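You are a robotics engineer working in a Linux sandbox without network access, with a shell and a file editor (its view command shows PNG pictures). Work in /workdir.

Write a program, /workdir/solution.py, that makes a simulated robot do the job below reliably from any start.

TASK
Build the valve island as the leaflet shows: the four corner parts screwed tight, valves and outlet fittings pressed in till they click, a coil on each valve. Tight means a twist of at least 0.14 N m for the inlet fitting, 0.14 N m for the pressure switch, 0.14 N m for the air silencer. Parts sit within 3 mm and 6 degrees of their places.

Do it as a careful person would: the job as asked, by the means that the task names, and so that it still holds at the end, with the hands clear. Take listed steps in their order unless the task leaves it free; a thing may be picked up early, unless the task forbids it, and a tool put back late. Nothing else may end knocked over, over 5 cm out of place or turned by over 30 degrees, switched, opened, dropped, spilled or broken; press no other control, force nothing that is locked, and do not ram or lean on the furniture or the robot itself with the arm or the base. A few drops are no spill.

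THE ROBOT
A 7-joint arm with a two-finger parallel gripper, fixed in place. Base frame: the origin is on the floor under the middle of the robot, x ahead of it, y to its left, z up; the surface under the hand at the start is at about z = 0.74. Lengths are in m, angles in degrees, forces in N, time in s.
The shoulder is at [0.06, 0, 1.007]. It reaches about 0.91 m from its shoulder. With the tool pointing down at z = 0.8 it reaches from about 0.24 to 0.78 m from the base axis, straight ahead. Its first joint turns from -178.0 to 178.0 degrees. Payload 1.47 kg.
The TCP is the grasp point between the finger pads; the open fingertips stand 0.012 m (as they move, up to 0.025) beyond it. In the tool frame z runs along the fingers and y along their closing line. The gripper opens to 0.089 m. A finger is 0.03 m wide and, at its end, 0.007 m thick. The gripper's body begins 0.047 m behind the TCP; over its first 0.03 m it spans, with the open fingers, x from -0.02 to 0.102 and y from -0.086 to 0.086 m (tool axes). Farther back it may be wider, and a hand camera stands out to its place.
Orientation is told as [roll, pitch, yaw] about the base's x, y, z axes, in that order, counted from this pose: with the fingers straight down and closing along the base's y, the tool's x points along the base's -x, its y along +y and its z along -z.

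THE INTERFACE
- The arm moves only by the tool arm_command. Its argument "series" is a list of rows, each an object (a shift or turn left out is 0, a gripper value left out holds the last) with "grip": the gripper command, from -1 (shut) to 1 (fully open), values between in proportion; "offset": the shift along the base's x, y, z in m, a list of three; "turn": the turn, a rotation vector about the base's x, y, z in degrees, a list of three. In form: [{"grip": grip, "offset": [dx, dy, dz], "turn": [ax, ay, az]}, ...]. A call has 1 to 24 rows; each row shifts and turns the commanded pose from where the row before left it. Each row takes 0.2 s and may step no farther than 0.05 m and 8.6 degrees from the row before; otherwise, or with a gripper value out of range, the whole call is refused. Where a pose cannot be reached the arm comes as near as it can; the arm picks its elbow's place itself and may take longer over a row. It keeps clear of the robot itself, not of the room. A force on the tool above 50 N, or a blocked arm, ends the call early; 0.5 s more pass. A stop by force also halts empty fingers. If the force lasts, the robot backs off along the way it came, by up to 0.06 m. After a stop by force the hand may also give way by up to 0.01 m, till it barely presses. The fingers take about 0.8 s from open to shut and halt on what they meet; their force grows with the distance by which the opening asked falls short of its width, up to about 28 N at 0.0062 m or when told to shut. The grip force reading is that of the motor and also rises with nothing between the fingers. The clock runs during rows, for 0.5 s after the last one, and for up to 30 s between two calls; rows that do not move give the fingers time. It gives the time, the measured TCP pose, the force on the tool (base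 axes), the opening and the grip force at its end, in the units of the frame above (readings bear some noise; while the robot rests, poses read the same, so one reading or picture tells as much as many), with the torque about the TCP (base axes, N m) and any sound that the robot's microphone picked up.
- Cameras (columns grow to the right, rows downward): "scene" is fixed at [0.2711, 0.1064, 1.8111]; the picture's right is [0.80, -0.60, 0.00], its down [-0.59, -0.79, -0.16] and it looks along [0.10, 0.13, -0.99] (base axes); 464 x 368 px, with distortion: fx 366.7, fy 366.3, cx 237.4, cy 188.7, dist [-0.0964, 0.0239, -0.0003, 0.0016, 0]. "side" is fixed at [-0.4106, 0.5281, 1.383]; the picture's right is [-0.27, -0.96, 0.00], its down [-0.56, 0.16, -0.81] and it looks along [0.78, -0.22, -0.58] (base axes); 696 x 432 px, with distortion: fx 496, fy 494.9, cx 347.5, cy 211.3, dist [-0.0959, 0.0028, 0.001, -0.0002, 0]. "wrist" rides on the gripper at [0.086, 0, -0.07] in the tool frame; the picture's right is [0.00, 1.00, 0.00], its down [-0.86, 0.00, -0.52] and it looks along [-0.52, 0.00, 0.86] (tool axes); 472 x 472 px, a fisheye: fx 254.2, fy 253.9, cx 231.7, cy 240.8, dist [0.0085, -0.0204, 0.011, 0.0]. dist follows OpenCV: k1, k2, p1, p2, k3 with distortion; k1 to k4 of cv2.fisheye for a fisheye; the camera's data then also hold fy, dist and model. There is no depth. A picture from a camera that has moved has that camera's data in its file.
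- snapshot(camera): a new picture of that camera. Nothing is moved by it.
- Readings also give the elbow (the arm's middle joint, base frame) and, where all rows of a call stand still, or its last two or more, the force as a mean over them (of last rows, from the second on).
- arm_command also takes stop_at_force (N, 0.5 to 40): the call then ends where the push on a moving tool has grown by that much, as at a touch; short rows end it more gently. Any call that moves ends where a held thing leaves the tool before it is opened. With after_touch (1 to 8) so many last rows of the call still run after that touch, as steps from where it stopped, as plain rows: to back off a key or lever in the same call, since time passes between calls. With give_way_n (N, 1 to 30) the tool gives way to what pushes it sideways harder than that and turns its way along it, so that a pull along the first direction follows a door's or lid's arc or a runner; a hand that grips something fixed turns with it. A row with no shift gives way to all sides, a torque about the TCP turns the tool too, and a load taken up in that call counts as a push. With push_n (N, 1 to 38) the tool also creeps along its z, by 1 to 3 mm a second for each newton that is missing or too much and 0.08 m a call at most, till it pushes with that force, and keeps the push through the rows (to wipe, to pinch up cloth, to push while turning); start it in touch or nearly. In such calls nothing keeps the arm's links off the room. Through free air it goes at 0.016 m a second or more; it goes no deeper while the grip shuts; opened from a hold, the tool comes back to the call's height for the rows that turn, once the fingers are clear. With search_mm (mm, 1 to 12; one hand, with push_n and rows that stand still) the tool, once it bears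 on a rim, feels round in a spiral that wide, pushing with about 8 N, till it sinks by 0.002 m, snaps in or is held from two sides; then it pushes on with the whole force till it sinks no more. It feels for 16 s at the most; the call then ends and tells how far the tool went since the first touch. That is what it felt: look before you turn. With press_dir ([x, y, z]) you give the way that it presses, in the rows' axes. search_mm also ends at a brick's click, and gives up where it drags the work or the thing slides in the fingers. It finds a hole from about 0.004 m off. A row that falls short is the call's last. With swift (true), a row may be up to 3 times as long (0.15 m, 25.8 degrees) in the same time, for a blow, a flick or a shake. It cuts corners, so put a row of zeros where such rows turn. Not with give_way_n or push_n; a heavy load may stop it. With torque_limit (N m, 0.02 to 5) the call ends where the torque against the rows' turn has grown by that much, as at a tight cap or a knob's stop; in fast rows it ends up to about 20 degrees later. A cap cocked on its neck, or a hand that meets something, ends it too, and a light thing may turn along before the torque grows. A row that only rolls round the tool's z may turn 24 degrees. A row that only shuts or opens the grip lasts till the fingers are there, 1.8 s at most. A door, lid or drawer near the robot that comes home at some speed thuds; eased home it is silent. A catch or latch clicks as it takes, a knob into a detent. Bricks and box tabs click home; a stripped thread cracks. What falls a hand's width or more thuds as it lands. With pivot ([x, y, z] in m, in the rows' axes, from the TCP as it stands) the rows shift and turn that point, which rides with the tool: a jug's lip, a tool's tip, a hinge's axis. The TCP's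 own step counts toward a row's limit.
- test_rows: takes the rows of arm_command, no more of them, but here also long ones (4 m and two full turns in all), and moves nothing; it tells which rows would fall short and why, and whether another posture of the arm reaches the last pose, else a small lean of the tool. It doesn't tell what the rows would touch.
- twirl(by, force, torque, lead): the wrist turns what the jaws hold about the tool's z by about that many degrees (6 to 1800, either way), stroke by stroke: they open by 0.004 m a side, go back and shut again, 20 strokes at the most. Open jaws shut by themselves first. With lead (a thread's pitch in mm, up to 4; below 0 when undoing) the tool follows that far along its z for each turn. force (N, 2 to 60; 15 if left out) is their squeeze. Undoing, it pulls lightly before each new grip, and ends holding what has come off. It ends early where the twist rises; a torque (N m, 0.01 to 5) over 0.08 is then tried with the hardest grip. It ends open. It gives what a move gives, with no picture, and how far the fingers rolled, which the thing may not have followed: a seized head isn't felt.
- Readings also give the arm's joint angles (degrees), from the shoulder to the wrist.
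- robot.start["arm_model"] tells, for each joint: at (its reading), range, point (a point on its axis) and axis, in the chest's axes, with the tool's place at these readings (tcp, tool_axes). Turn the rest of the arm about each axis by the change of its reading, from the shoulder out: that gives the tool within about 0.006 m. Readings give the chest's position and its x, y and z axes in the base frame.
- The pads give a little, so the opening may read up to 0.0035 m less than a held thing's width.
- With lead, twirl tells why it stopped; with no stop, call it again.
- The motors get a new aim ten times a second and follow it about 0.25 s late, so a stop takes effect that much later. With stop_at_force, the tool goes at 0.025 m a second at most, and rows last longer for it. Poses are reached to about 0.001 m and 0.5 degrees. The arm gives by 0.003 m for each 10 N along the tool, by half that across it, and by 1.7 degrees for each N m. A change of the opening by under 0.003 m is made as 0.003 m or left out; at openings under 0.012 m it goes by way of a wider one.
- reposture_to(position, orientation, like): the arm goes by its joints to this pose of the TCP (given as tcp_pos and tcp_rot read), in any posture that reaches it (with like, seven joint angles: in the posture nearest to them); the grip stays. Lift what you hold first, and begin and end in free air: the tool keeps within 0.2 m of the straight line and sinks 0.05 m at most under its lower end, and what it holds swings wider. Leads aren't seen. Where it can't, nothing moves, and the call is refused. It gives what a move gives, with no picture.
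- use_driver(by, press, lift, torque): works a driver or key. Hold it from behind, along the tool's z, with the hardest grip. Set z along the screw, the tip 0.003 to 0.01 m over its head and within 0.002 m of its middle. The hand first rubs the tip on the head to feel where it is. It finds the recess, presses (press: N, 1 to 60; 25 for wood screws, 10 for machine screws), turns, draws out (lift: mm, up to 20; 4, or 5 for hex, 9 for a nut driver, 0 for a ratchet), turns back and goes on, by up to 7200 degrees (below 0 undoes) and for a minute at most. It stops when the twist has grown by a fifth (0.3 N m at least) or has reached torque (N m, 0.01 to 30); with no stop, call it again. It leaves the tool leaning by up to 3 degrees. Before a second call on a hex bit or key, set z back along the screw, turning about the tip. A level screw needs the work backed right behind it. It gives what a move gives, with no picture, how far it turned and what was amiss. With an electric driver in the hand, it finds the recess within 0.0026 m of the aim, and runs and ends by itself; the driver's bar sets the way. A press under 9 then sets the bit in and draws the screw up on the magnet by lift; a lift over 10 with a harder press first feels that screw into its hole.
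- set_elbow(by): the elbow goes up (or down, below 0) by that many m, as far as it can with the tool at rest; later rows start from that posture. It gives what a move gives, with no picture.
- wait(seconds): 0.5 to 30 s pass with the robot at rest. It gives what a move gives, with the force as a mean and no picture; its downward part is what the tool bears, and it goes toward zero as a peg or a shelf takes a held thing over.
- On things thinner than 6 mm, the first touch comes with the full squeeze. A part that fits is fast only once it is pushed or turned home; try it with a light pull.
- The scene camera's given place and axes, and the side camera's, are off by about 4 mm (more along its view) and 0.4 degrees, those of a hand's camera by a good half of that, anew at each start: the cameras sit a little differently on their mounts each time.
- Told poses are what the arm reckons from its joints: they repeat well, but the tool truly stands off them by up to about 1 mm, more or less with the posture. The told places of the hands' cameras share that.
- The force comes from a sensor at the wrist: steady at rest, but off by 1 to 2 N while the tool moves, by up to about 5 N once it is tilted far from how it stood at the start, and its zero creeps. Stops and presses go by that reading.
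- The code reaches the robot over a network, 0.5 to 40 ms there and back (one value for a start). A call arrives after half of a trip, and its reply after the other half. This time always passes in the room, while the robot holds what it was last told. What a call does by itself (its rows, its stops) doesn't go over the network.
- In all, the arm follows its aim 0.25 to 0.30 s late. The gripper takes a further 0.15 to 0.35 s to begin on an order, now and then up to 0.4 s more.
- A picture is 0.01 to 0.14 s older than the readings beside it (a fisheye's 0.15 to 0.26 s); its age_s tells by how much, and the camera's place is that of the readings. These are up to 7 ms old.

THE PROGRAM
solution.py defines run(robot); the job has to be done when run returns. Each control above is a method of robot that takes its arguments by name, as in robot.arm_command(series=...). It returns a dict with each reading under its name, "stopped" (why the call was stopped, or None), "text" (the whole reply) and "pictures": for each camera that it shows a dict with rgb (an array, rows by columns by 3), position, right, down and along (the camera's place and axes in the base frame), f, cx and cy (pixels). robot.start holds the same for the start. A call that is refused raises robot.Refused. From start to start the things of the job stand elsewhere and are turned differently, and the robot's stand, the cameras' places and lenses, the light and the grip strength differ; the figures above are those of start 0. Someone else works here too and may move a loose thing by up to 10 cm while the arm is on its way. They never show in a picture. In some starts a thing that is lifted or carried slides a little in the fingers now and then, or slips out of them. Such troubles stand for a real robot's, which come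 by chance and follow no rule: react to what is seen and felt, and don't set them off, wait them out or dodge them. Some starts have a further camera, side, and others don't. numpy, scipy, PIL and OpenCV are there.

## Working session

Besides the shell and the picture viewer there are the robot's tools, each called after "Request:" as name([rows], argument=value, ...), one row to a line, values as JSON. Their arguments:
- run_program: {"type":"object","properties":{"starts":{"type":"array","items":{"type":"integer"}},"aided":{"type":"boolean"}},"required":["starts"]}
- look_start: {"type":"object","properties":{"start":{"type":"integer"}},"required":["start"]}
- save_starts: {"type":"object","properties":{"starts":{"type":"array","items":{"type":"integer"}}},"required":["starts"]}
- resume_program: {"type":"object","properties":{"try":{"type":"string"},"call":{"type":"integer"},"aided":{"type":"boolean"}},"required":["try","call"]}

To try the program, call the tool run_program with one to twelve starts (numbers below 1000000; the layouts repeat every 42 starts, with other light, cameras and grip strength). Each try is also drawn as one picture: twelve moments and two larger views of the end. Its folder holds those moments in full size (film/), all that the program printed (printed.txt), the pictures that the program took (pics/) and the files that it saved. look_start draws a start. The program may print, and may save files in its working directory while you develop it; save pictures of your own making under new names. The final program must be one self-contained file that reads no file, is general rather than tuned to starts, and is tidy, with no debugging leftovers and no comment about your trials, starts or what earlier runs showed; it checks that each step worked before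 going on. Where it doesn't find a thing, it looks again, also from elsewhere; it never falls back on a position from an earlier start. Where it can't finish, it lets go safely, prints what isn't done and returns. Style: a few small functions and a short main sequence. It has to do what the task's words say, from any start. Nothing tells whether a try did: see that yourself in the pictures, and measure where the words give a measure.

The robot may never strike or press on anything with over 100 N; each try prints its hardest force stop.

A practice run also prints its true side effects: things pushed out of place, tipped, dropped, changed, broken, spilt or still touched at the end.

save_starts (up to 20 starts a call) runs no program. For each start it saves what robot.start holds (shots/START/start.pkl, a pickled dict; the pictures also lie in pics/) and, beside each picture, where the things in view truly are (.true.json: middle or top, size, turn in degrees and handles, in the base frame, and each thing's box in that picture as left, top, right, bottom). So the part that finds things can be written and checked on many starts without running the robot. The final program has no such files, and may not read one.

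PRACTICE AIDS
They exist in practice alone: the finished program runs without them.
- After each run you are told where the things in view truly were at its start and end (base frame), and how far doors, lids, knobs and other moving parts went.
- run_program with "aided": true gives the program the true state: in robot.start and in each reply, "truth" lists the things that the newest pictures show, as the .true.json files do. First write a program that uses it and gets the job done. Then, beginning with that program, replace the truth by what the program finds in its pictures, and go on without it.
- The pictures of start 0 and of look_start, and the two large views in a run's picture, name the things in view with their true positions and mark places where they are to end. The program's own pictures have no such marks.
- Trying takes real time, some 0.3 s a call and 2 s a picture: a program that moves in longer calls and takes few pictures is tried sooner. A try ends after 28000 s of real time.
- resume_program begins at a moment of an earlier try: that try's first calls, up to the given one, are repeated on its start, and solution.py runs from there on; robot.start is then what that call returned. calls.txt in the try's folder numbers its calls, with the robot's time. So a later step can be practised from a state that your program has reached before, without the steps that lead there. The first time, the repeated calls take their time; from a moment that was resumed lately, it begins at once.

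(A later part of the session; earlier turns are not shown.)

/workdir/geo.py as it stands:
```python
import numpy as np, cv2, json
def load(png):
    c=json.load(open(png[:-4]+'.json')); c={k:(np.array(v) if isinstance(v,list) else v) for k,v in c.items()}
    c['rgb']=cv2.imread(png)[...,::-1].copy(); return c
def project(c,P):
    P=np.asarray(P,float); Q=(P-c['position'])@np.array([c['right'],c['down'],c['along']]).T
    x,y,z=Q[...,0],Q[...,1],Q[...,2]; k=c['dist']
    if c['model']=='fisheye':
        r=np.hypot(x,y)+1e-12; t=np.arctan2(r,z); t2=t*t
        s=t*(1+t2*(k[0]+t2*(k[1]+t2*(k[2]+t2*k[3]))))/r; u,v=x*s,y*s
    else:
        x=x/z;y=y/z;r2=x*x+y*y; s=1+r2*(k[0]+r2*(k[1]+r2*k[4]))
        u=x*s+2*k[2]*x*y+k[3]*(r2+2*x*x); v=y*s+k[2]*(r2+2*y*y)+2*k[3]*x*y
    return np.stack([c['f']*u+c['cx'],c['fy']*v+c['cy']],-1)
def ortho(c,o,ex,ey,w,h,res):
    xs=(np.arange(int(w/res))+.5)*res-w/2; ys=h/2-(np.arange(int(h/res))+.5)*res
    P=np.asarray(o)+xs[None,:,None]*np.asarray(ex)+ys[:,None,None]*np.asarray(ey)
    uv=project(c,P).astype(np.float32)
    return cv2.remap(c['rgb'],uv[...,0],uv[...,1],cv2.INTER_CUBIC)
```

View /workdir/v/a.png

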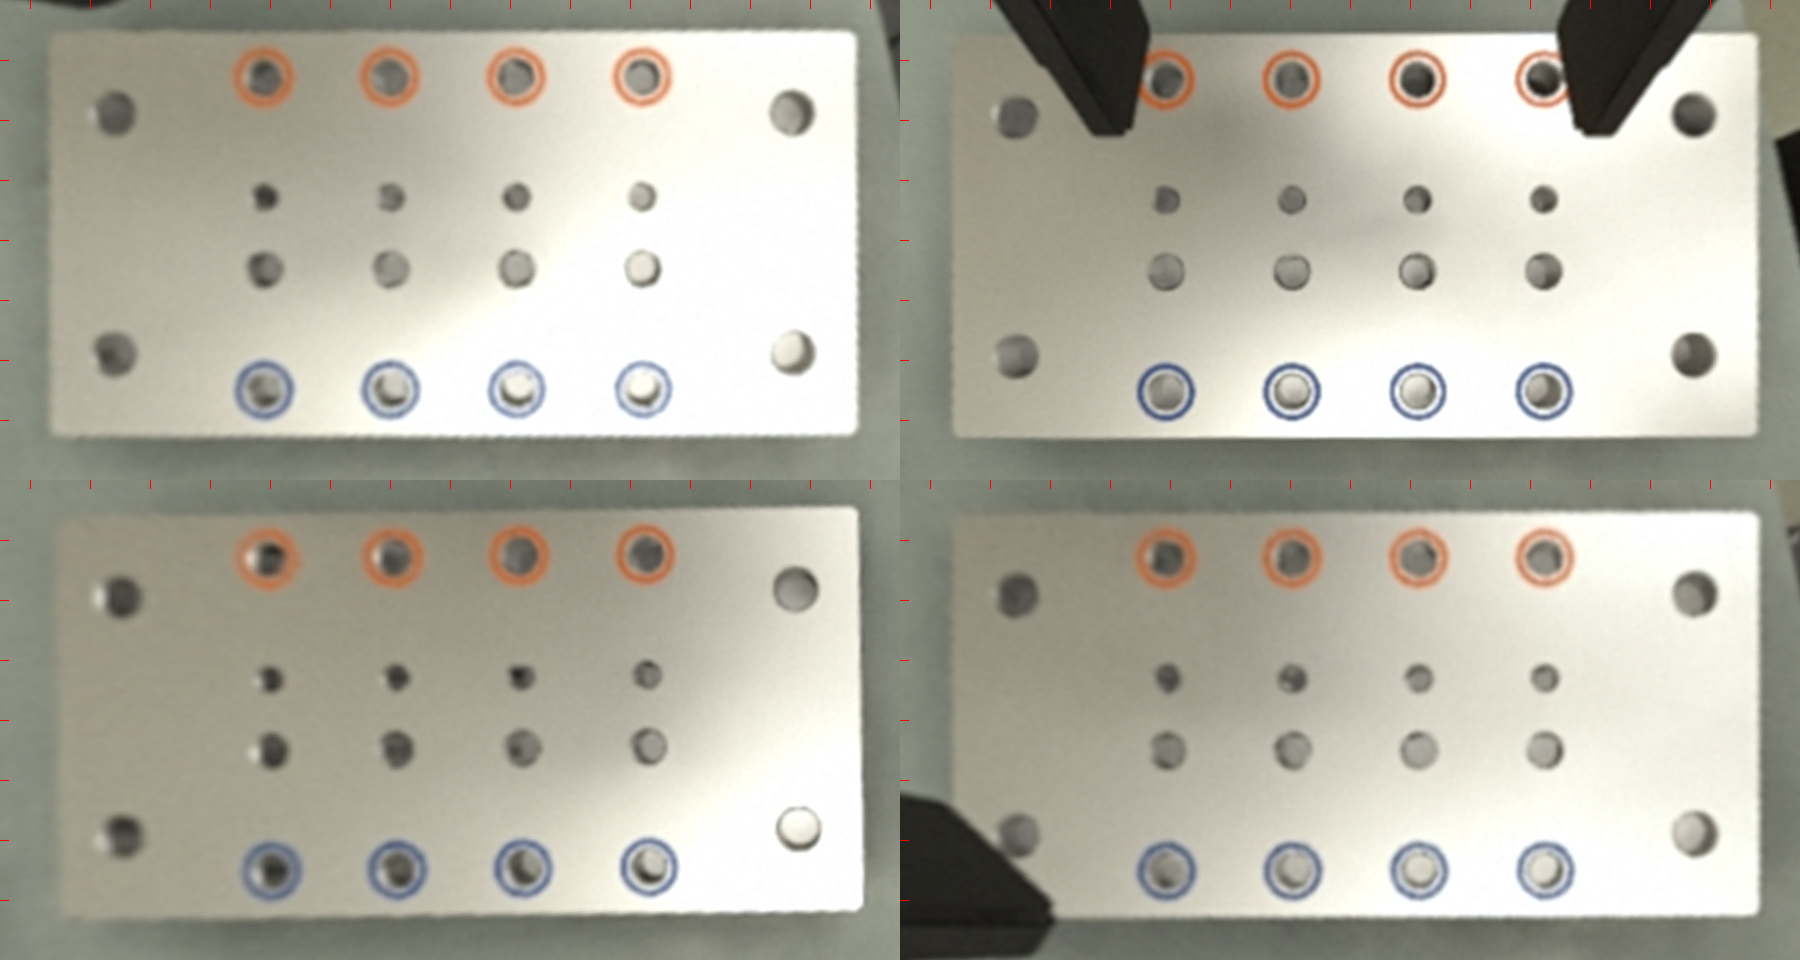

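```bash
cd /workdir; python3 - <<'E'
from geo import *
a=np.radians(-45); ex=np.array([np.cos(a),np.sin(a),0]); ey=np.array([-np.sin(a),np.cos(a),0])
ims=[]
for n,u,v in (('021',0.33,0.55),('000',-0.27,0.53)):
    c=load(f'runs/003_start0/pics/{n}_wrist.png')
    i=ortho(c,ex*u+ey*v+[0,0,.756],ex,ey,0.3,0.3,1/3000)
    for x in range(-140,141,20): cv2.line(i,(450+x*3,0),(450+x*3,8 if x else 20),(255,0,0),1); cv2.line(i,(0,450+x*3),(8 if x else 20,450+x*3),(255,0,0),1)
    ims.append(i)
cv2.imwrite('v/a.png',np.hstack(ims)[...,::-1])
E
```

```text
(no output)
```

View /workdir/v/a.png

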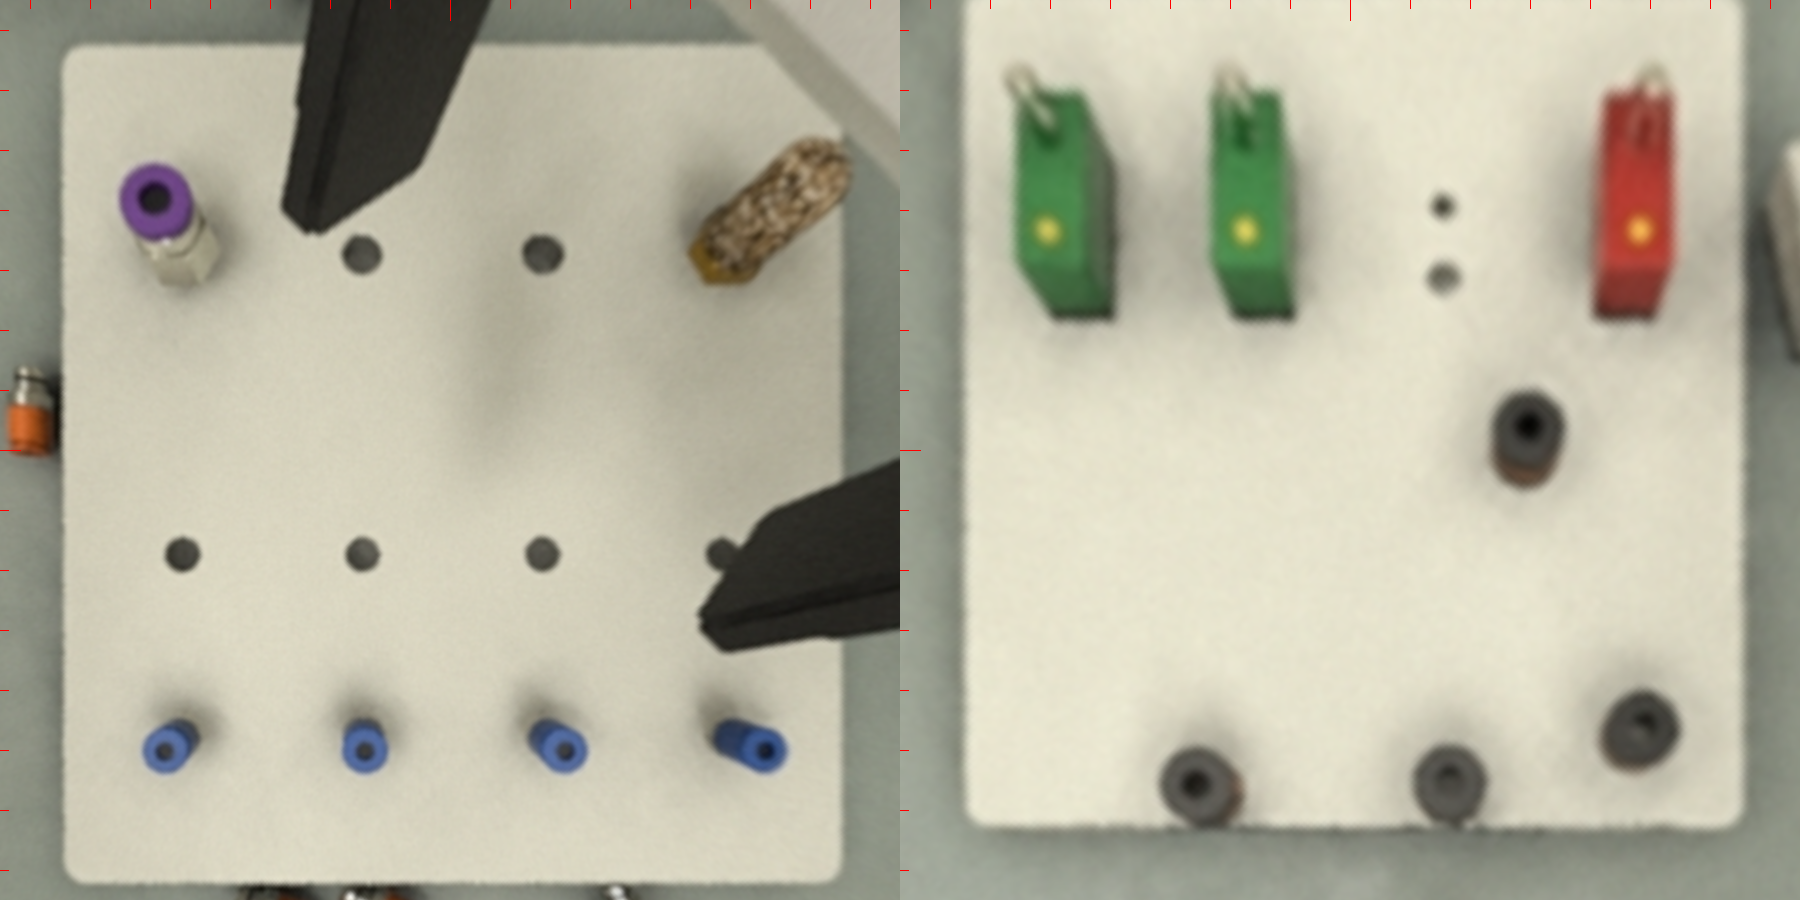

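```bash
cd /workdir; cat > mo.py <<'E'
import numpy as np, time, os, pickle, cv2, json
from scipy.spatial.transform import Rotation as Rot
R0=np.diag([-1.,1,-1])
def rot_of(rpy): return Rot.from_euler('xyz',rpy,degrees=True).as_matrix()@R0
def rpy_of(R): return Rot.from_matrix(R@R0).as_euler('xyz',degrees=True)
def Rz(a): return Rot.from_euler('z',a,degrees=True).as_matrix()
def Ry(a): return Rot.from_euler('y',a,degrees=True).as_matrix()
def Rx(a): return Rot.from_euler('x',a,degrees=True).as_matrix()
def tool(yaw,tilt=0): return Rz(yaw)@Ry(tilt)@R0   # tilt>0: camera side up
def g_of(w): return float(np.clip(2*w/0.0888-1,-1,1))
class Arm:
    def __init__(s,robot):
        s.robot=robot; s.r=robot.start; s.p=np.array(s.r['tcp_pos']); s.R=rot_of(s.r['tcp_rot']); s.n=0; s.verbose=True
    def note(s,r,tag=''):
        s.r=r
        if s.verbose:
            extra=[l for l in r['text'].split('\n') if not l.startswith(('t:','tcp_','contact_f','ft_t','width','gripper_f','joint ang','elbow','chest','joints allow'))]
            print(tag,'t',r['t'],'p',r['tcp_pos'],'dp',np.round((np.array(r['tcp_pos'])-s.p)*1e3,1),'dR',np.round(Rot.from_matrix(rot_of(r['tcp_rot'])@s.R.T).as_rotvec(degrees=True),1),'F',r['contact_force'],'T',r['ft_torque'],'w',r['width'],r['gripper_force'],'q',np.round(r['joint angles']).astype(int),r['stopped'],extra,{k:v for k,v in r.items() if k not in ('stopped','text','t','tcp_pos','tcp_rot','contact_force','ft_torque','width','gripper_force','joint angles','elbow','chest position','chest axes','truth','pictures','arm_model','joints allow a turn about the tool\'s z of')} or '',flush=True)
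        return r
    def sync(s):
        s.p=np.array(s.r['tcp_pos']); s.R=rot_of(s.r['tcp_rot'])
    def move(s,p=None,R=None,w=None,step=0.045,turn=8,rest=0,tag='move',**kw):
        p=s.p if p is None else np.array(p,float); R=s.R if R is None else R
        d=p-s.p; v=Rot.from_matrix(R@s.R.T).as_rotvec(degrees=True)
        n=int(max(np.ceil(np.linalg.norm(d)/step),np.ceil(np.linalg.norm(v)/turn),1))
        row={'offset':[float(x) for x in d/n],'turn':[float(x) for x in v/n]}
        if w is not None: row['grip']=g_of(w)
        rows=[row]*n+[{}]*rest
        s.p,s.R=p,R
        while rows:
            r=s.robot.arm_command(series=rows[:24],**kw); rows=rows[24:]
            s.note(r,tag)
            if r['stopped']: s.sync(); break
        return r
    def by(s,d,**kw): return s.move(s.p+np.array(d),**kw)
    def grip(s,w): return s.note(s.robot.arm_command(series=[{'grip':g_of(w)}]),'grip')
    def wait(s,t=0.5): return s.note(s.robot.wait(seconds=t),'wait')
    def repost(s,p,R,like=None):
        kw={} if like is None else {'like':[float(x) for x in like]}
        r=s.robot.reposture_to(position=[float(x) for x in p],orientation=[float(x) for x in rpy_of(R)],**kw); s.p,s.R=np.array(p,float),R
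        return s.note(r,'repost')
    def snap(s,name,cam='wrist'):
        c=s.robot.snapshot(camera=cam)['pictures'][cam]
        os.makedirs('my',exist_ok=True)
        cv2.imwrite(f'my/{name}.png',c['rgb'][...,::-1])
        d={k:(v.tolist() if isinstance(v,np.ndarray) else v) for k,v in c.items() if k!='rgb'}
        d.update(tcp=s.r['tcp_pos'],rpy=s.r['tcp_rot'],width=s.r['width'],q=s.r['joint angles'])
        json.dump(d,open(f'my/{name}.json','w')); return c
    def look(s,target,az,el,dist,name,w=None):
        R=tool(az,el-58.84); al=R@np.array([-0.5174,0,0.8557])
        s.move(np.array(target)-al*dist-R@np.array([0.086,0,-0.07]),R,w,rest=3); return s.snap(name)
E
cat > solution.py <<'E'
import sys; sys.path.insert(0,'/workdir')
from mo import *
def run(robot):
    A=Arm(robot)
    uv=lambda u,v,z: Rz(-45)@np.array([u,v,z])
    side=robot.start['pictures']['side']
    A.move([0.1,0.45,1.1],tool(45)); A.wait(); A.wait(); A.wait()
    show=side['position']+side['along']*0.3+side['down']*0.07
    print(show)
    A.move(show,tool(-16),rest=3)
    for w in (0.0888,0.06,0.04,0.022,0.0):
        A.grip(w); A.wait(); A.snap(f'g_front_{w*1e3:.0f}','side'); A.snap(f'g_wrist_{w*1e3:.0f}')
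    # face on
    A.move(show,tool(-16,35.5),rest=3)
    for w in (0.0,0.022,0.04,0.06,0.0888):
        A.grip(w); A.wait(); A.snap(f'g_face_{w*1e3:.0f}','side')
    A.move(show,tool(-16,0)); A.move(show,tool(74,0)); A.move(show,tool(-16,35.5)@Rz(-90),rest=3)
    for w in (0.0888,0.0):
        A.grip(w); A.wait(); A.snap(f'g_side_{w*1e3:.0f}','side')
    show=side['position']+side['along']*0.55+side['down']*0.2
    A.move(show,rest=3); A.snap('g_far','side')
    A.move([0.2,0.4,1.0],tool(120))
    A.move([0.379,0.348,0.85],tool(120))
    P=Rz(-148)@np.array([0.105,0,0])+[0.379,0.348,0]
    for w in (0.0,0.014,0.022,0.04,0.06):
        A.move([P[0],P[1],0.80],tool(122),w,rest=3)
        A.by([0,0,-0.03],stop_at_force=3,step=0.002,tag=f'touch{w}'); A.wait()
        A.by([0,0,0.005]); A.wait()
    for t in (15,30,45,60,-15,-30):
        A.move([P[0],P[1],0.81],tool(122,t),0.014,rest=3)
        A.by([0,0,-0.036],stop_at_force=3,step=0.002,tag=f'touch tilt{t}'); A.wait()
        A.by([0,0,0.005])
    A.move([P[0],P[1],0.9],tool(122,0),0.04,rest=3)
    def present(name,yaw):
        p0,Rr=A.p.copy(),A.R
        A.move([p0[0],p0[1],0.92],rest=2); A.snap(name+'_wrist')
        A.move([0.2,0.45,1.05],tool(120)); A.move([0.1,0.45,1.1],tool(74))
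        show=side['position']+side['along']*0.16-side['down']*0.03
        A.move(show,tool(-16,35.5)@Rz(-90),rest=3); A.snap(name+'_side','side')
        A.move(show,tool(-16,35.5)@Rz(-45),rest=3); A.snap(name+'_diag','side')
        A.move(show,tool(-16,35.5),rest=3); A.snap(name+'_front','side')
        A.move([0.1,0.45,1.1],tool(74)); A.move([0.2,0.45,1.05],tool(120))
        A.move([p0[0],p0[1],0.92],Rr); A.move(p0+[0,0,0.02],rest=2); A.move(p0,stop_at_force=5); A.grip(0.045); A.move([p0[0],p0[1],0.92])
    for name,p,yaw in (('inlet',uv(.24,.617,0.80),135),('sil',uv(.42,.617,0.81),135),('blue',uv(.24,.457,0.794),135),('valve',uv(-.18,.602,0.808),135+90-180),('coil',np.array([.225,.526,.797]),135)):
        if name=='valve': yaw=45+180
        A.move([p[0],p[1],0.92],tool(yaw),0.045); A.move(p+[0,0,0.03],rest=2);  A.snap(name+'_pre'); A.move(p,stop_at_force=5,rest=0); A.grip(0); A.wait()
        present(name,yaw)
E
```

```text
(no output)
```

Request:
run_program(starts=[0])

```text
start 0: the program ran to its end; ended at 263 s after 219 calls; force stops 1, the hardest at 56 N; side effects: vi manifold is still touched; vi coil1 is still touched; picture: runs/004_start0/film.png
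truly, at the start (base frame, m): valve manifold middle [0.379, 0.348, 0.753], turned -148.0 degrees; solenoid coil middle [0.071, 0.52, 0.767], turned 82.0 degrees; solenoid coil middle [0.225, 0.526, 0.767], turned -1.0 degrees; solenoid coil middle [0.128, 0.465, 0.767], turned 120.0 degrees; solenoid coil middle [0.183, 0.433, 0.767], turned -171.0 degrees; air valve middle [0.171, 0.68, 0.781], turned -45.0 degrees; outlet fitting middle [0.493, 0.153, 0.761], turned -45.0 degrees; outlet fitting middle [0.554, 0.0, 0.747], turned 67.0 degrees; air valve middle [0.337, 0.501, 0.774], turned -34.0 degrees; outlet fitting middle [0.535, 0.111, 0.761], turned -45.0 degrees; outlet fitting middle [0.532, 0.27, 0.747], turned 45.0 degrees; air valve middle [0.214, 0.638, 0.781], turned -45.0 degrees; outlet fitting middle [0.578, 0.068, 0.761], turned -45.0 degrees; outlet fitting middle [0.468, 0.087, 0.747], turned 115.0 degrees; air valve middle [0.299, 0.553, 0.781], turned -45.0 degrees; outlet fitting middle [0.62, 0.026, 0.761], turned -45.0 degrees
truly, at the end (base frame, m): valve manifold middle [0.375, 0.347, 0.753], turned -148.0 degrees; solenoid coil middle [0.071, 0.521, 0.767], turned 82.0 degrees; solenoid coil middle [0.515, 0.421, 0.751], turned 61.0 degrees; solenoid coil middle [0.128, 0.465, 0.767], turned 120.0 degrees; solenoid coil middle [0.183, 0.434, 0.767], turned -170.0 degrees; air valve middle [0.171, 0.68, 0.781], turned -45.0 degrees; outlet fitting middle [0.493, 0.153, 0.761], turned -45.0 degrees; outlet fitting middle [0.554, 0.0, 0.747], turned 67.0 degrees; air valve middle [0.337, 0.501, 0.774], turned -34.0 degrees; outlet fitting middle [0.535, 0.111, 0.761], turned -45.0 degrees; outlet fitting middle [0.532, 0.27, 0.747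], turned 45.0 degrees; air valve middle [0.214, 0.638, 0.781], turned -45.0 degrees; outlet fitting middle [0.578, 0.068, 0.761], turned -45.0 degrees; outlet fitting middle [0.468, 0.087, 0.747], turned 115.0 degrees; air valve middle [0.3, 0.553, 0.781], turned -45.0 degrees; outlet fitting middle [0.62, 0.026, 0.761], turned -45.0 degrees
ops so far': '1, the hardest at 56 N'}
move t 259.7 p [0.5303, 0.4079, 0.7701] dp [ 299.5 -105.2  -28.8] dR [ 34.9 -11.1  60.4] F [-5.9, -6.0, 29.6] T [-0.24, 0.55, 0.13] w 0.0219 27.5 q [  24   87   30   16 -175  -70 -175] None ['out of reach, approached as far as the arm can: row 3 (row 3: joint 5, 7 at its end (1 is at the shoulder); short by 0.021 m and 0.0 degrees)', 'stops so far: 1, the hardest at 56 N'] {'out of reach, approached as far as the arm can': 'row 3 (row 3: joint 5, 7 at its end (1 is at the shoulder); short by 0.021 m and 0.0 degrees)', 'stops so far': '1, the hardest at 56 N'}
move t 260.7 p [0.5311, 0.4083, 0.7705] dp [ 300.3 -104.8   -8.4] dR [ 34.5 -11.   60.4] F [-2.3, -1.3, 4.1] T [0.01, 0.11, 0.0] w 0.0219 27.8 q [  24   86   29   17 -174  -70 -175] stopped in row 1: the force on the tool changed by as much as was asked; the commanded pose now lies on the row's line, as far along as the tool got ['out of reach, approached as far as the arm can: row 1 (row 1: joint 5, 7 at its end (1 is at the shoulder); short by 0.012 m and 0.0 degrees)', 'stops so far: 1, the hardest at 56 N', "stopped in row 1: the force on the tool changed by as much as was asked; the commanded pose now lies on the row's line, as far along as the tool got"] {'out of reach, approached as far as the arm can': 'row 1 (row 1: joint 5, 7 at its end (1 is at the shoulder); short by 0.012 m and 0.0 degrees)', 'stops so far': '1, the hardest at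 56 N', 'stopped in row 1': "the force on the tool changed by as much as was asked; the commanded pose now lies on the row's line, as far along as the tool got"}
grip t 262.4 p [0.5312, 0.4082, 0.7709] dp [ 0.1 -0.1  0.4] dR [0.1 0.1 0. ] F [0.4, 0.5, 2.0] T [0.07, -0.02, -0.02] w 0.0456 0.1 q [  24   86   28   17 -174  -70 -175] None ['mean force: [-0.04, 0.43, 1.72]', 'stops so far: 1, the hardest at 56 N'] {'mean force': [-0.04, 0.43, 1.72], 'stops so far': '1, the hardest at 56 N'}
move t 263.3 p [0.5144, 0.4159, 0.7846] dp [ 283.6  -97.2 -135.4] dR [-0.1 -1.4  0.1] F [14.7, 1.6, 1.8] T [0.03, -0.25, 0.4] w 0.0456 1.0 q [  31   94   27   -3 -174  -79 -172] None ['out of reach, approached as far as the arm can: row 1 (row 1: joint 4 at its end (1 is at the shoulder); short by 0.015 m and 0.0 degrees)', 'stops so far: 1, the hardest at 56 N'] {'out of reach, approached as far as the arm can': 'row 1 (row 1: joint 4 at its end (1 is at the shoulder); short by 0.015 m and 0.0 degrees)', 'stops so far': '1, the hardest at 56 N'}
```

```bash
cd /workdir; sed -e 's/{.*//' runs/004_start0/printed.txt | cut -c1-330 | head -100 | sed -e 's/  */ /g' -e "s/None \[\]//" -e "s/None \['mean force.*//" -e 's/T \[[^]]*\]//' | cut -c1-250
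```

```text
move t 1.8 p [0.1001, 0.4497, 1.1003] dp [ 0.1 -0.3 0.3] dR [ 0.1 -0.1 0.2] F [-0.1, -0.2, 0.1]  w 0.0888 0.0 q [ 78 -5 6 101 0 84 -141]  
wait t 2.8 p [0.1001, 0.4497, 1.1003] dp [ 0.1 -0.3 0.3] dR [0.1 0. 0. ] F [-0.1, -0.2, 0.0]  w 0.0888 0.0 q [ 78 -5 6 101 1 84 -141] 
wait t 3.8 p [0.1001, 0.4497, 1.1003] dp [ 0.1 -0.3 0.3] dR [0.1 0. 0. ] F [-0.1, -0.2, 0.0]  w 0.0888 0.0 q [ 78 -5 6 101 1 84 -141] 
wait t 4.8 p [0.1001, 0.4497, 1.1003] dp [ 0.1 -0.3 0.3] dR [0.1 0. 0. ] F [0.2, -0.2, 0.0]  w 0.0888 0.0 q [ 78 -5 6 101 1 84 -141] 
[-0.214869 0.472367 1.151757]
move t 7.9 p [-0.2152, 0.4723, 1.1524] dp [-0.3 -0.1 0.6] dR [-0.2 0.1 0.1] F [0.0, -0.4, -0.1]  w 0.0888 0.1 q [102 21 27 61 -9 100 -38] 
grip t 8.6 p [-0.2151, 0.4722, 1.1524] dp [-0.2 -0.2 0.6] dR [-0.2 0.1 0.1] F [0.0, -0.3, -0.2]  w 0.0888 0.0 q [102 21 27 61 -9 100 -38] 
wait t 9.6 p [-0.2151, 0.4722, 1.1523] dp [-0.2 -0.2 0.5] dR [-0.2 0.1 0.1] F [0.1, -0.3, -0.2]  w 0.0888 0.0 q [102 21 27 61 -9 100 -38] 
grip t 10.8 p [-0.2151, 0.4722, 1.1524] dp [-0.2 -0.2 0.6] dR [-0.2 0.1 0.1] F [0.1, -0.3, -0.1]  w 0.0599 0.1 q [102 21 27 61 -9 100 -38] 
wait t 11.8 p [-0.2151, 0.4722, 1.1523] dp [-0.2 -0.2 0.5] dR [-0.2 0.1 0.1] F [0.1, -0.3, -0.1]  w 0.0599 0.1 q [102 21 27 61 -9 100 -38] 
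grip t 13.3 p [-0.2151, 0.4722, 1.1524] dp [-0.2 -0.2 0.6] dR [-0.2 0.1 0.1] F [0.0, -0.2, -0.2]  w 0.04 0.0 q [102 21 27 61 -9 100 -38] 
wait t 14.3 p [-0.2151, 0.4722, 1.1524] dp [-0.2 -0.2 0.6] dR [-0.2 0.1 0.1] F [0.0, -0.3, -0.1]  w 0.04 0.2 q [102 21 27 61 -9 100 -38] 
grip t 15.5 p [-0.2151, 0.4722, 1.1523] dp [-0.2 -0.2 0.5] dR [-0.2 0.1 0.1] F [0.1, -0.2, -0.1]  w 0.0219 0.0 q [102 21 27 61 -9 100 -38] 
wait t 16.5 p [-0.2151, 0.4722, 1.1523] dp [-0.2 -0.2 0.5] dR [-0.2 0.1 0.1] F [0.1, -0.2, -0.3]  w 0.0219 0.0 q [102 21 27 61 -9 100 -38] 
grip t 17.9 p [-0.2151, 0.4722, 1.1524] dp [-0.2 -0.2 0.6] dR [-0.2 0.1 0.1] F [0.1, -0.1, -0.2]  w 0.0 22.7 q [102 21 27 61 -9 100 -38] 
wait t 19.0 p [-0.2151, 0.4722, 1.1523] dp [-0.2 -0.2 0.5] dR [-0.2 0.1 0.1] F [0.1, -0.3, -0.2]  w 0.0 22.4 q [102 21 27 61 -9 100 -38] 
move t 21.2 p [-0.215, 0.4725, 1.1522] dp [-0.1 0.1 0.4] dR [ 0.1 -0. -0.2] F [0.0, 0.0, 0.0]  w 0.0 22.7 q [ 84 -4 24 102 34 64 -65] 
grip t 21.9 p [-0.2151, 0.4726, 1.1523] dp [-0.2 0.2 0.5] dR [ 0.1 -0. -0.2] F [0.0, -0.1, 0.1]  w 0.0 22.4 q [ 84 -4 24 102 34 64 -65] 
wait t 22.9 p [-0.2151, 0.4725, 1.1523] dp [-0.2 0.1 0.5] dR [ 0.1 -0. -0.2] F [0.2, -0.1, 0.1]  w 0.0 22.5 q [ 84 -4 24 102 34 64 -65] 
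grip t 24.3 p [-0.2151, 0.4725, 1.1523] dp [-0.2 0.1 0.5] dR [ 0.1 -0. -0.2] F [0.1, -0.2, 0.2]  w 0.0219 0.0 q [ 84 -4 24 102 34 64 -65] 
wait t 25.4 p [-0.2151, 0.4725, 1.1523] dp [-0.2 0.1 0.5] dR [ 0.1 -0. -0.2] F [0.0, 0.0, 0.0]  w 0.0219 0.1 q [ 84 -4 24 102 34 64 -65] 
grip t 26.7 p [-0.2151, 0.4725, 1.1523] dp [-0.2 0.1 0.5] dR [ 0.1 -0. -0.2] F [0.0, 0.0, 0.2]  w 0.04 0.0 q [ 84 -4 24 102 34 64 -65] 
wait t 27.8 p [-0.2151, 0.4725, 1.1523] dp [-0.2 0.1 0.5] dR [ 0.1 -0. -0.2] F [0.0, 0.0, 0.1]  w 0.04 0.0 q [ 84 -4 24 102 34 64 -65] 
grip t 28.9 p [-0.2151, 0.4725, 1.1523] dp [-0.2 0.1 0.5] dR [ 0.1 -0. -0.2] F [0.0, 0.0, 0.1]  w 0.0599 0.1 q [ 84 -4 24 102 34 64 -65] 
wait t 29.9 p [-0.2151, 0.4725, 1.1523] dp [-0.2 0.1 0.5] dR [ 0.1 -0. -0.2] F [-0.1, -0.2, 0.2]  w 0.0599 0.1 q [ 84 -4 24 102 34 64 -65] 
grip t 31.3 p [-0.2151, 0.4725, 1.1523] dp [-0.2 0.1 0.5] dR [ 0.1 -0. -0.2] F [0.0, -0.1, 0.2]  w 0.0888 0.0 q [ 84 -4 24 102 34 64 -65] 
wait t 32.3 p [-0.2151, 0.4725, 1.1523] dp [-0.2 0.1 0.5] dR [ 0.1 -0. -0.2] F [0.0, -0.1, 0.0]  w 0.0888 0.1 q [ 84 -4 24 102 34 64 -65] 
move t 34.0 p [-0.2151, 0.4721, 1.1521] dp [-0.2 -0.3 0.3] dR [ 0.1 -0. -0.1] F [-0.1, -0.2, -0.2]  w 0.0888 0.1 q [ 99 21 31 62 -11 100 -38]  
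move t 37.0 p [-0.2151, 0.4723, 1.152] dp [-0.2 -0.1 0.2] dR [-0.1 0.1 -0. ] F [-0.1, -0.2, -0.2]  w 0.0888 0.1 q [ 90 24 45 61 -17 101 -124]  
move t 39.1 p [-0.2153, 0.472, 1.1524] dp [-0.4 -0.4 0.6] dR [ 0.2 -0.2 0.1] F [0.0, 0.0, 0.3]  w 0.0888 0.1 q [ 64 -6 44 101 36 66 -157] 
grip t 39.9 p [-0.2154, 0.472, 1.1524] dp [-0.5 -0.4 0.6] dR [ 0.2 -0.2 0.1] F [0.0, 0.0, 0.3]  w 0.0888 0.0 q [ 64 -6 44 101 36 66 -157] 
wait t 40.9 p [-0.2154, 0.472, 1.1524] dp [-0.5 -0.4 0.6] dR [ 0.2 -0.2 0.1] F [0.0, 0.0, 0.3]  w 0.0888 0.1 q [ 64 -6 44 101 36 66 -157] 
grip t 42.8 p [-0.2154, 0.472, 1.1524] dp [-0.5 -0.4 0.6] dR [ 0.2 -0.2 0.1] F [0.0, 0.0, 0.4]  w 0.0 20.4 q [ 64 -6 44 101 36 66 -157] 
wait t 43.9 p [-0.2154, 0.472, 1.1524] dp [-0.5 -0.4 0.6] dR [ 0.2 -0.2 0.1] F [-0.1, 0.0, 0.4]  w 0.0 20.4 q [ 64 -6 44 101 36 66 -157] 
move t 46.2 p [-0.0986, 0.4382, 0.9172] dp [-6.8 0.9 16.5] dR [ 0.1 -0.1 0.1] F [-0.1, 0.0, 0.4]  w 0.0 20.2 q [ 176 -18 -74 140 27 32 -176] None ['out of reach, approached as far as the arm can: row 7 (row 7: joint 1, 7 at its end (1 is at the shoul
move t 48.4 p [0.1707, 0.4019, 1.0094] dp [-29.3 1.9 9.4] dR [ 0.3 3.1 -3.8] F [-0.2, -0.1, -0.1]  w 0.0 20.2 q [ 175 -70 -62 116 -56 102 -175] None ['out of reach, approached as far as the arm can: row 8 (row 8: joint 1, 7 at its end (1 is at the sh
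move t 49.4 p [0.2213, 0.3851, 0.9649] dp [-157.7 37.1 114.9] dR [ 0.2 3. -4.1] F [-0.1, -0.2, -0.2]  w 0.0 20.5 q [ 175 -88 -60 120 -70 113 -176] None ['out of reach, approached as far as the arm can: row 2 (row 2: joint 1, 7 at its end (1 is at the
move t 51.1 p [0.1321, 0.3298, 0.9152] dp [-157.9 37.4 115.2] dR [ 0.1 2.5 -4.4] F [-0.2, -0.1, -0.1]  w 0.0 20.0 q [ 171 -94 -62 140 -68 109 -163] 
touch0.0 t 54.8 p [0.132, 0.3303, 0.8839] dp [-158. 37.9 113.9] dR [ 0.1 2.5 -4.4] F [-0.2, -0.2, 0.0]  w 0.0 20.6 q [ 167 -92 -67 143 -71 103 -165]  
wait t 55.8 p [0.1321, 0.3305, 0.8842] dp [-157.9 38.1 114.2] dR [ 0.1 2.5 -4.4] F [-0.2, -0.1, 0.0]  w 0.0 20.4 q [ 167 -92 -67 143 -71 103 -165] 
move t 56.6 p [0.1321, 0.3305, 0.8895] dp [-157.9 38.1 114.5] dR [ 0.1 2.5 -4.4] F [-0.1, -0.1, -0.2]  w 0.0 20.1 q [ 168 -92 -66 142 -70 104 -165]  
wait t 57.6 p [0.1321, 0.3304, 0.8894] dp [-157.9 38. 114.4] dR [ 0.1 2.5 -4.4] F [-0.1, -0.1, -0.2]  w 0.0 20.0 q [ 168 -92 -66 142 -70 104 -165] 
move t 58.9 p [0.1321, 0.33, 0.9142] dp [-157.9 37.6 114.2] dR [ 0.1 2.5 -4.4] F [0.0, -0.3, -0.2]  w 0.014 0.0 q [ 169 -90 -63 140 -67 106 -164] 
touch0.014 t 62.6 p [0.1319, 0.3302, 0.8836] dp [-158.1 37.8 113.6] dR [ 0.1 2.5 -4.4] F [-0.1, -0.2, 0.0]  w 0.014 0.0 q [ 168 -92 -67 143 -71 104 -165]  
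wait t 63.7 p [0.1319, 0.3303, 0.8838] dp [-158.1 37.9 113.8] dR [ 0.1 2.5 -4.4] F [0.0, -0.3, 0.1]  w 0.014 0.0 q [ 168 -92 -67 143 -71 104 -165] 
move t 64.4 p [0.132, 0.3305, 0.8891] dp [-158. 38.1 114.1] dR [ 0.1 2.5 -4.4] F [-0.2, -0.1, 0.1]  w 0.014 0.1 q [ 168 -92 -66 142 -70 104 -165]  
wait t 65.4 p [0.1318, 0.3304, 0.8891] dp [-158.2 38. 114.1] dR [ 0.1 2.5 -4.4] F [-0.3, -0.1, 0.1]  w 0.014 0.0 q [ 168 -92 -66 142 -70 104 -165] 
move t 66.8 p [0.1318, 0.3301, 0.9144] dp [-158.2 37.7 114.4] dR [ 0.1 2.5 -4.4] F [-0.1, -0.1, -0.2]  w 0.0219 0.1 q [ 169 -91 -63 140 -67 106 -164] 
touch0.022 t 70.5 p [0.1318, 0.3301, 0.884] dp [-158.2 37.7 114. ] dR [ 0.1 2.5 -4.4] F [-0.1, -0.1, -0.1]  w 0.0219 0.0 q [ 167 -92 -67 143 -71 103 -165]  
wait t 71.5 p [0.1317, 0.3301, 0.884] dp [-158.3 37.7 114. ] dR [ 0.1 2.5 -4.4] F [-0.1, -0.2, -0.1]  w 0.0219 0.1 q [ 167 -92 -67 143 -71 103 -165] 
move t 72.2 p [0.1319, 0.3302, 0.8884] dp [-158.1 37.8 113.4] dR [ 0.2 2.5 -4.4] F [0.0, -0.1, -0.2]  w 0.0219 0.0 q [ 168 -92 -66 143 -71 104 -165]  
wait t 73.2 p [0.1319, 0.3301, 0.8882] dp [-158.1 37.7 113.2] dR [ 0.1 2.5 -4.4] F [-0.1, 0.0, -0.1]  w 0.0219 0.1 q [ 168 -92 -66 143 -71 104 -165] 
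move t 74.6 p [0.1321, 0.3298, 0.9136] dp [-157.9 37.4 113.6] dR [ 0.1 2.5 -4.4] F [-0.1, -0.1, 0.0]  w 0.04 0.0 q [ 169 -90 -63 140 -67 105 -165] 
touch0.04 t 78.3 p [0.1318, 0.3304, 0.8832] dp [-158.2 38. 113.2] dR [ 0.1 2.5 -4.4] F [-0.1, -0.2, 0.0]  w 0.04 0.0 q [ 167 -92 -67 143 -71 103 -165]  
wait t 79.3 p [0.1318, 0.3305, 0.8834] dp [-158.2 38.1 113.4] dR [ 0.1 2.5 -4.4] F [-0.2, 0.0, 0.1]  w 0.04 0.0 q [ 167 -92 -67 143 -71 103 -165] 
move t 80.0 p [0.1319, 0.3304, 0.8886] dp [-158.1 38. 113.6] dR [ 0.1 2.4 -4.4] F [-0.2, -0.2, -0.2]  w 0.04 0.0 q [ 168 -92 -67 142 -70 104 -165]  
wait t 81.1 p [0.1319, 0.3303, 0.8884] dp [-158.1 37.9 113.4] dR [ 0.1 2.5 -4.4] F [-0.1, -0.1, -0.2]  w 0.04 0.0 q [ 168 -92 -67 142 -70 104 -165] 
move t 82.4 p [0.1318, 0.3298, 0.9131] dp [-158.2 37.4 113.1] dR [ 0.1 2.5 -4.4] F [0.1, 0.1, 0.1]  w 0.0599 0.0 q [ 169 -90 -63 140 -67 106 -164] 
touch0.06 t 86.1 p [0.1318, 0.3303, 0.8825] dp [-158.2 37.9 112.5] dR [ 0.1 2.5 -4.4] F [-0.2, 0.0, 0.1]  w 0.0599 0.1 q [ 168 -93 -67 143 -72 104 -165]  
wait t 87.1 p [0.1319, 0.3304, 0.8826] dp [-158.1 38. 112.6] dR [ 0.1 2.5 -4.4] F [-0.3, 0.0, 0.1]  w 0.0599 0.0 q [ 168 -93 -67 143 -72 104 -165] 
move t 87.9 p [0.1319, 0.3304, 0.8879] dp [-158.1 38. 112.9] dR [ 0.1 2.5 -4.4] F [-0.4, -0.1, -0.1]  w 0.0599 0.0 q [ 168 -92 -67 143 -71 104 -165]  
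wait t 88.9 p [0.1319, 0.3303, 0.8877] dp [-158.1 37.9 112.7] dR [ 0.1 2.5 -4.4] F [-0.4, -0.1, 0.0]  w 0.0599 0.1 q [ 168 -92 -67 143 -71 104 -165] 
move t 90.4 p [0.132, 0.3297, 0.9232] dp [-158. 37.3 113.2] dR [ 0.8 1.6 -4.6] F [-0.3, -0.2, -0.1]  w 0.0143 0.0 q [ 175 -70 -68 131 -56 105 -166] 
touch tilt15 t 94.8 p [0.1319, 0.3301, 0.8869] dp [-158.1 37.7 112.9] dR [ 0.8 1.6 -4.6] F [0.1, 0.1, -0.1]  w 0.0143 0.0 q [ 175 -71 -72 134 -60 101 -166]  
wait t 95.8 p [0.1319, 0.3302, 0.887] dp [-158.1 37.8 113. ] dR [ 0.8 1.6 -4.6] F [0.0, -0.1, -0.1]  w 0.0143 0.1 q [ 175 -71 -72 134 -60 101 -166] 
move t 96.5 p [0.1322, 0.33, 0.8916] dp [-157.8 37.6 112.6] dR [ 0.8 1.6 -4.6] F [-0.3, -0.2, -0.3]  w 0.0143 0.2 q [ 175 -70 -72 134 -59 102 -166]  
move t 97.4 p [0.1321, 0.3296, 0.9109] dp [-157.9 37.2 100.9] dR [ 6.6 4. -4.5] F [-0.1, -0.3, -0.2]  w 0.0143 0.2 q [ 175 -45 -76 129 -44 94 -176] None ['out of reach, approached as far as the arm can: row 2 (row 2: joint 1, 7 at its end (1 is at th
touch tilt30 t 101.2 p [0.1326, 0.3267, 0.8822] dp [-157.4 34.3 108.2] dR [ 6.6 4. -4.9] F [-0.1, -0.2, 0.2]  w 0.0143 0.0 q [ 176 -44 -80 131 -46 89 -175] None ['out of reach, approached as far as the arm can: row 16 (row 16: joint 1, 7 at its end (
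wait t 102.2 p [0.1325, 0.3268, 0.8822] dp [-157.5 34.4 108.2] dR [ 6.6 4. -4.9] F [-0.3, -0.2, 0.1]  w 0.0143 0.1 q [ 176 -44 -80 131 -46 90 -175] 
move t 102.9 p [0.1329, 0.3271, 0.8869] dp [-157.1 34.7 107.9] dR [ 6.7 4. -4.9] F [-0.2, -0.2, -0.1]  w 0.0143 0.0 q [ 175 -44 -79 131 -45 90 -175]  
move t 103.7 p [0.133, 0.3256, 0.8896] dp [-157. 33.2 79.6] dR [19.4 11. -4.8] F [-0.4, -0.1, -0.4]  w 0.0143 0.1 q [ 175 -44 -79 131 -45 91 -175] None ['out of reach, approached as far as the arm can: row 1 (row 1: joint 1, 7 at its end (1 is at the
touch tilt45 t 106.5 p [0.1334, 0.3239, 0.8711] dp [-156.6 31.5 97.1] dR [19.7 11. -4.7] F [-0.1, 0.1, 0.0]  w 0.0143 0.0 q [ 176 -43 -82 133 -46 87 -175] None ['out of reach, approached as far as the arm can: row 11 (row 11: joint 1, 7 at its end (1
wait t 107.5 p [0.1335, 0.3237, 0.8712] dp [-156.5 31.3 97.2] dR [19.8 11. -4.8] F [-0.2, -0.2, 0.0]  w 0.0143 0.0 q [ 176 -43 -82 133 -46 87 -175] 
move t 108.2 p [0.1332, 0.3235, 0.8763] dp [-156.8 31.1 97.3] dR [19.7 11.1 -4.9] F [-0.2, 0.1, -0.3]  w 0.0143 0.0 q [ 175 -43 -81 133 -46 88 -175]  
move t 109.0 p [0.1333, 0.3222, 0.8777] dp [-156.7 29.8 67.7] dR [32.6 18. -4.7] F [-0.1, -0.3, -0.3]  w 0.0143 0.0 q [ 175 -43 -80 133 -46 88 -175] None ['out of reach, approached as far as the arm can: row 1 (row 1: joint 1, 7 at its end (1 is at t
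touch tilt60 t 111.5 p [0.1338, 0.3202, 0.862] dp [-156.2 27.8 88. ] dR [32.6 18. -4.7] F [-0.4, 0.0, -0.1]  w 0.0143 0.0 q [ 176 -41 -83 134 -46 85 -176] None ['out of reach, approached as far as the arm can: row 10 (row 10: joint 1, 7 at its end (1
wait t 112.5 p [0.1338, 0.3203, 0.862] dp [-156.2 27.9 88. ] dR [32.6 18. -4.7] F [-0.4, 0.0, -0.1]  w 0.0143 0.2 q [ 176 -41 -83 134 -46 85 -176] 
move t 113.2 p [0.1336, 0.3202, 0.8669] dp [-156.4 27.8 87.9] dR [32.6 18. -4.7] F [-0.3, 0.0, -0.3]  w 0.0143 0.0 q [ 175 -41 -82 134 -45 86 -176]  
move t 115.2 p [0.133, 0.3208, 0.8873] dp [-157. 28.4 77.3] dR [ 6.6 7.8 -4.5] F [0.0, -0.2, -0.1]  w 0.0143 0.1 q [ 146 -116 -71 158 -81 96 -175] None ['out of reach, approached as far as the arm can: row 7 (row 7: joint 2, 7 at its end (1 is at the
touch tilt-15 t 117.3 p [0.1317, 0.3212, 0.8744] dp [-158.3 28.8 100.4] dR [ 6.1 7.3 -4.5] F [-0.1, 0.0, 0.1]  w 0.0143 0.2 q [ 145 -116 -74 158 -84 96 -176] None ['out of reach, approached as far as the arm can: row 8 (row 8: joint 2, 7 at its end (
wait t 118.3 p [0.1318, 0.3212, 0.8745] dp [-158.2 28.8 100.5] dR [ 6.1 7.3 -4.5] F [-0.1, -0.2, 0.2]  w 0.0143 0.0 q [ 145 -116 -74 158 -84 96 -176] 
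move t 119.1 p [0.1314, 0.3212, 0.8795] dp [-158.6 28.8 100.5] dR [ 6.2 7.2 -4.4] F [0.0, 0.0, -0.2]  w 0.0143 0.0 q [ 145 -114 -73 158 -82 94 -175]  
move t 119.8 p [0.1306, 0.3222, 0.884] dp [-159.4 29.8 74. ] dR [-5.6 0.8 -4.5] F [-0.2, 0.1, -0.2]  w 0.0143 0.1 q [ 145 -116 -73 158 -82 94 -175] None ['out of reach, approached as far as the arm can: row 1 (row 1: joint 2, 7 at its end (1 is at th
touch tilt-30 t 121.9 p [0.128, 0.3235, 0.8714] dp [-162. 31.1 97.4] dR [-5.6 0.9 -5. ] F [-0.1, -0.1, -0.1]  w 0.0143 0.1 q [ 143 -116 -76 159 -85 93 -175] None ['out of reach, approached as far as the arm can: row 8 (row 8: joint 2, 7 at its end (1
wait t 123.0 p [0.1281, 0.3235, 0.8714] dp [-161.9 31.1 97.4] dR [-5.6 0.9 -5. ] F [-0.2, 0.0, 0.0]  w 0.0143 0.1 q [ 143 -116 -76 159 -85 93 -175] 
move t 123.7 p [0.1284, 0.3232, 0.8765] dp [-161.6 30.8 97.5] dR [-5.7 0.8 -5. ] F [0.2, -0.1, -0.2]  w 0.0143 0.2 q [ 144 -113 -75 159 -83 92 -175]  
move t 125.6 p [0.1281, 0.3226, 0.9974] dp [-161.9 30.2 97.4] dR [-4.1 -1.6 -6.3] F [-0.2, -0.3, -0.3]  w 0.0405 0.0 q [ 170 -72 -55 130 -51 107 -165] 
move t 126.8 p [0.236, 0.3129, 1.0042] dp [-370. 46.3 84.2] dR [ -3.6 -2.2 -14.9] F [-0.4, -0.5, 0.0]  w 0.0451 0.0 q [ 175 -93 -48 122 -66 130 -176] None ['out of reach, approached as far as the arm can: row 3 (row 3: joint 1, 7 at its end (1 is at 
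move t 128.1 p [0.2349, 0.3132, 0.9143] dp [-371.1 46.6 84.3] dR [ -4. -2.2 -14.9] F [-0.3, -0.2, -0.4]  w 0.0451 0.1 q [ 175 -110 -53 132 -79 135 -175] 
move t 129.6 p [0.2359, 0.3125, 0.8935] dp [-370.1 45.9 93.5] dR [ -4.1 -2.1 -15.5] F [-0.2, -0.3, -0.3]  w 0.0451 0.0 q [ 175 -116 -54 134 -84 137 -176] None ['out of reach, approached as far as the arm can: row 1 (row 1: joint 1, 2, 7 at its end (1
grip t 131.3 p [0.2358, 0.3125, 0.8936] dp [-370.2 45.9 93.6] dR [ -4.2 -2.3 -15.5] F [-0.3, -0.1, 0.0]  w 0.0 21.9 q [ 175 -116 -54 134 -84 137 -176] 
wait t 132.3 p [0.2358, 0.3125, 0.8936] dp [-370.2 45.9 93.6] dR [ -4.2 -2.3 -15.5] F [-0.3, -0.3, -0.2]  w 0.0 21.1 q [ 175 -116 -54 134 -84 137 -176] 
move t 133.8 p [0.2348, 0.3125, 1.0143] dp [-371.2 45.9 94.3] dR [ -4.2 -2.3 -15.5] F [-0.1, -0.1, -0.1]  w 0.0 21.7 q [ 175 -91 -48 121 -64 131 -175] 
move t 136.0 p [0.0044, 0.4139, 1.0874] dp [-195.6 -36.1 37.4] dR [-4. -1.6 -9.2] F [-0.1, 0.0, -0.1]  w 0.0 21.5 q [ 176 -23 -63 104 -20 91 -175] None ['out of reach, approached as far as the arm can: row 7 (row 7: joint 1, 7 at its end (1 is at the
move t 137.7 p [-0.0956, 0.4143, 1.1373] dp [-195.6 -35.7 37.3] dR [-3.9 1.8 -9.5] F [0.0, 0.0, -0.1]  w 0.0 21.7 q [ 152 -4 -41 92 1 94 -134]  
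move t 141.5 p [-0.3359, 0.4383, 1.2759] dp [-67.3 -49.4 -38.6] dR [-11.1 -9. -6.2] F [-0.3, -0.2, 0.3]  w 0.0 22.2 q [ 110 37 53 23 -20 106 -105] None ['out of reach, approached as far as the arm can: row 7 (row 7: the arm is stretched; short by 0.0
move t 143.9 p [-0.3356, 0.4388, 1.2758] dp [-67. -48.9 -38.7] dR [-15.4 -2. -1.9] F [-0.3, 0.0, 0.0]  w 0.0 21.1 q [ 95 30 52 43 0 95 -64] 
move t 146.3 p [-0.3352, 0.4391, 1.2754] dp [-66.6 -48.6 -39.1] dR [-13.9 7.4 -1.4] F [-0.3, -0.2, 0.4]  w 0.0 21.3 q [ 81 16 50 66 20 79 -30] 
move t 149.4 p [0.0333, 0.4013, 1.0614] dp [-66.7 -48.7 -38.6] dR [ -6.4 -10.2 -9.9] F [-0.2, -0.1, -0.3]  w 0.0 21.4 q [ 51 -11 43 109 -1 87 -151]  
move t 151.5 p [0.1337, 0.4011, 1.0111] dp [-66.3 -48.9 -38.9] dR [ 3.1 -11.9 -9.7] F [0.0, -0.2, -0.2]  w 0.0 21.7 q [ 158 -35 -58 125 -42 81 -175]  
```

```bash
cd /workdir; python3 - <<'E'
from geo import *
from mo import *
ims=[]
for n in ('g_face_89','g_face_22','g_face_0','g_side_89','g_side_0','g_far'):
    c=load(f'runs/004_start0/my/{n}.png'); R=rot_of(c['rpy'])
    ex=R[:,1] if 'face' in n else R[:,0]
    if np.dot(ex,c['right'])<0: ex=-ex; 
    print(n,np.dot(ex,R[:,0]),np.dot(ex,R[:,1]))
    sc=3000 if n!='g_far' else 1500
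    zc=-0.06 if n!='g_far' else -0.15
    i=ortho(c,c['tcp']+R[:,2]*zc,ex,-R[:,2],600/sc,600/sc,1/sc)
    st=int(sc*0.02)
    for k in range(-10,11):
        cv2.line(i,(300+k*st,0),(300+k*st,600 if k==0 else 8),(255,0,0),1)
    y0=int(300-zc*sc)
    for k in range(-20,5): cv2.line(i,(0,y0+k*st),(600 if k==0 else 8,y0+k*st),(255,0,0),1)
    ims.append(i)
cv2.imwrite('v/a.png',np.vstack([np.hstack(ims[:3]),np.hstack(ims[3:])])[...,::-1])
E
```

```text
g_face_89 2.109431168921518e-18 -0.9999999999999999
g_face_22 2.109431168921518e-18 -0.9999999999999999
g_face_0 2.109431168921518e-18 -0.9999999999999999
g_side_89 1.0000000000000002 -4.701493513649566e-18
g_side_0 1.0000000000000002 -4.701493513649566e-18
g_far 1.0000000000000002 4.994630456306885e-17
```

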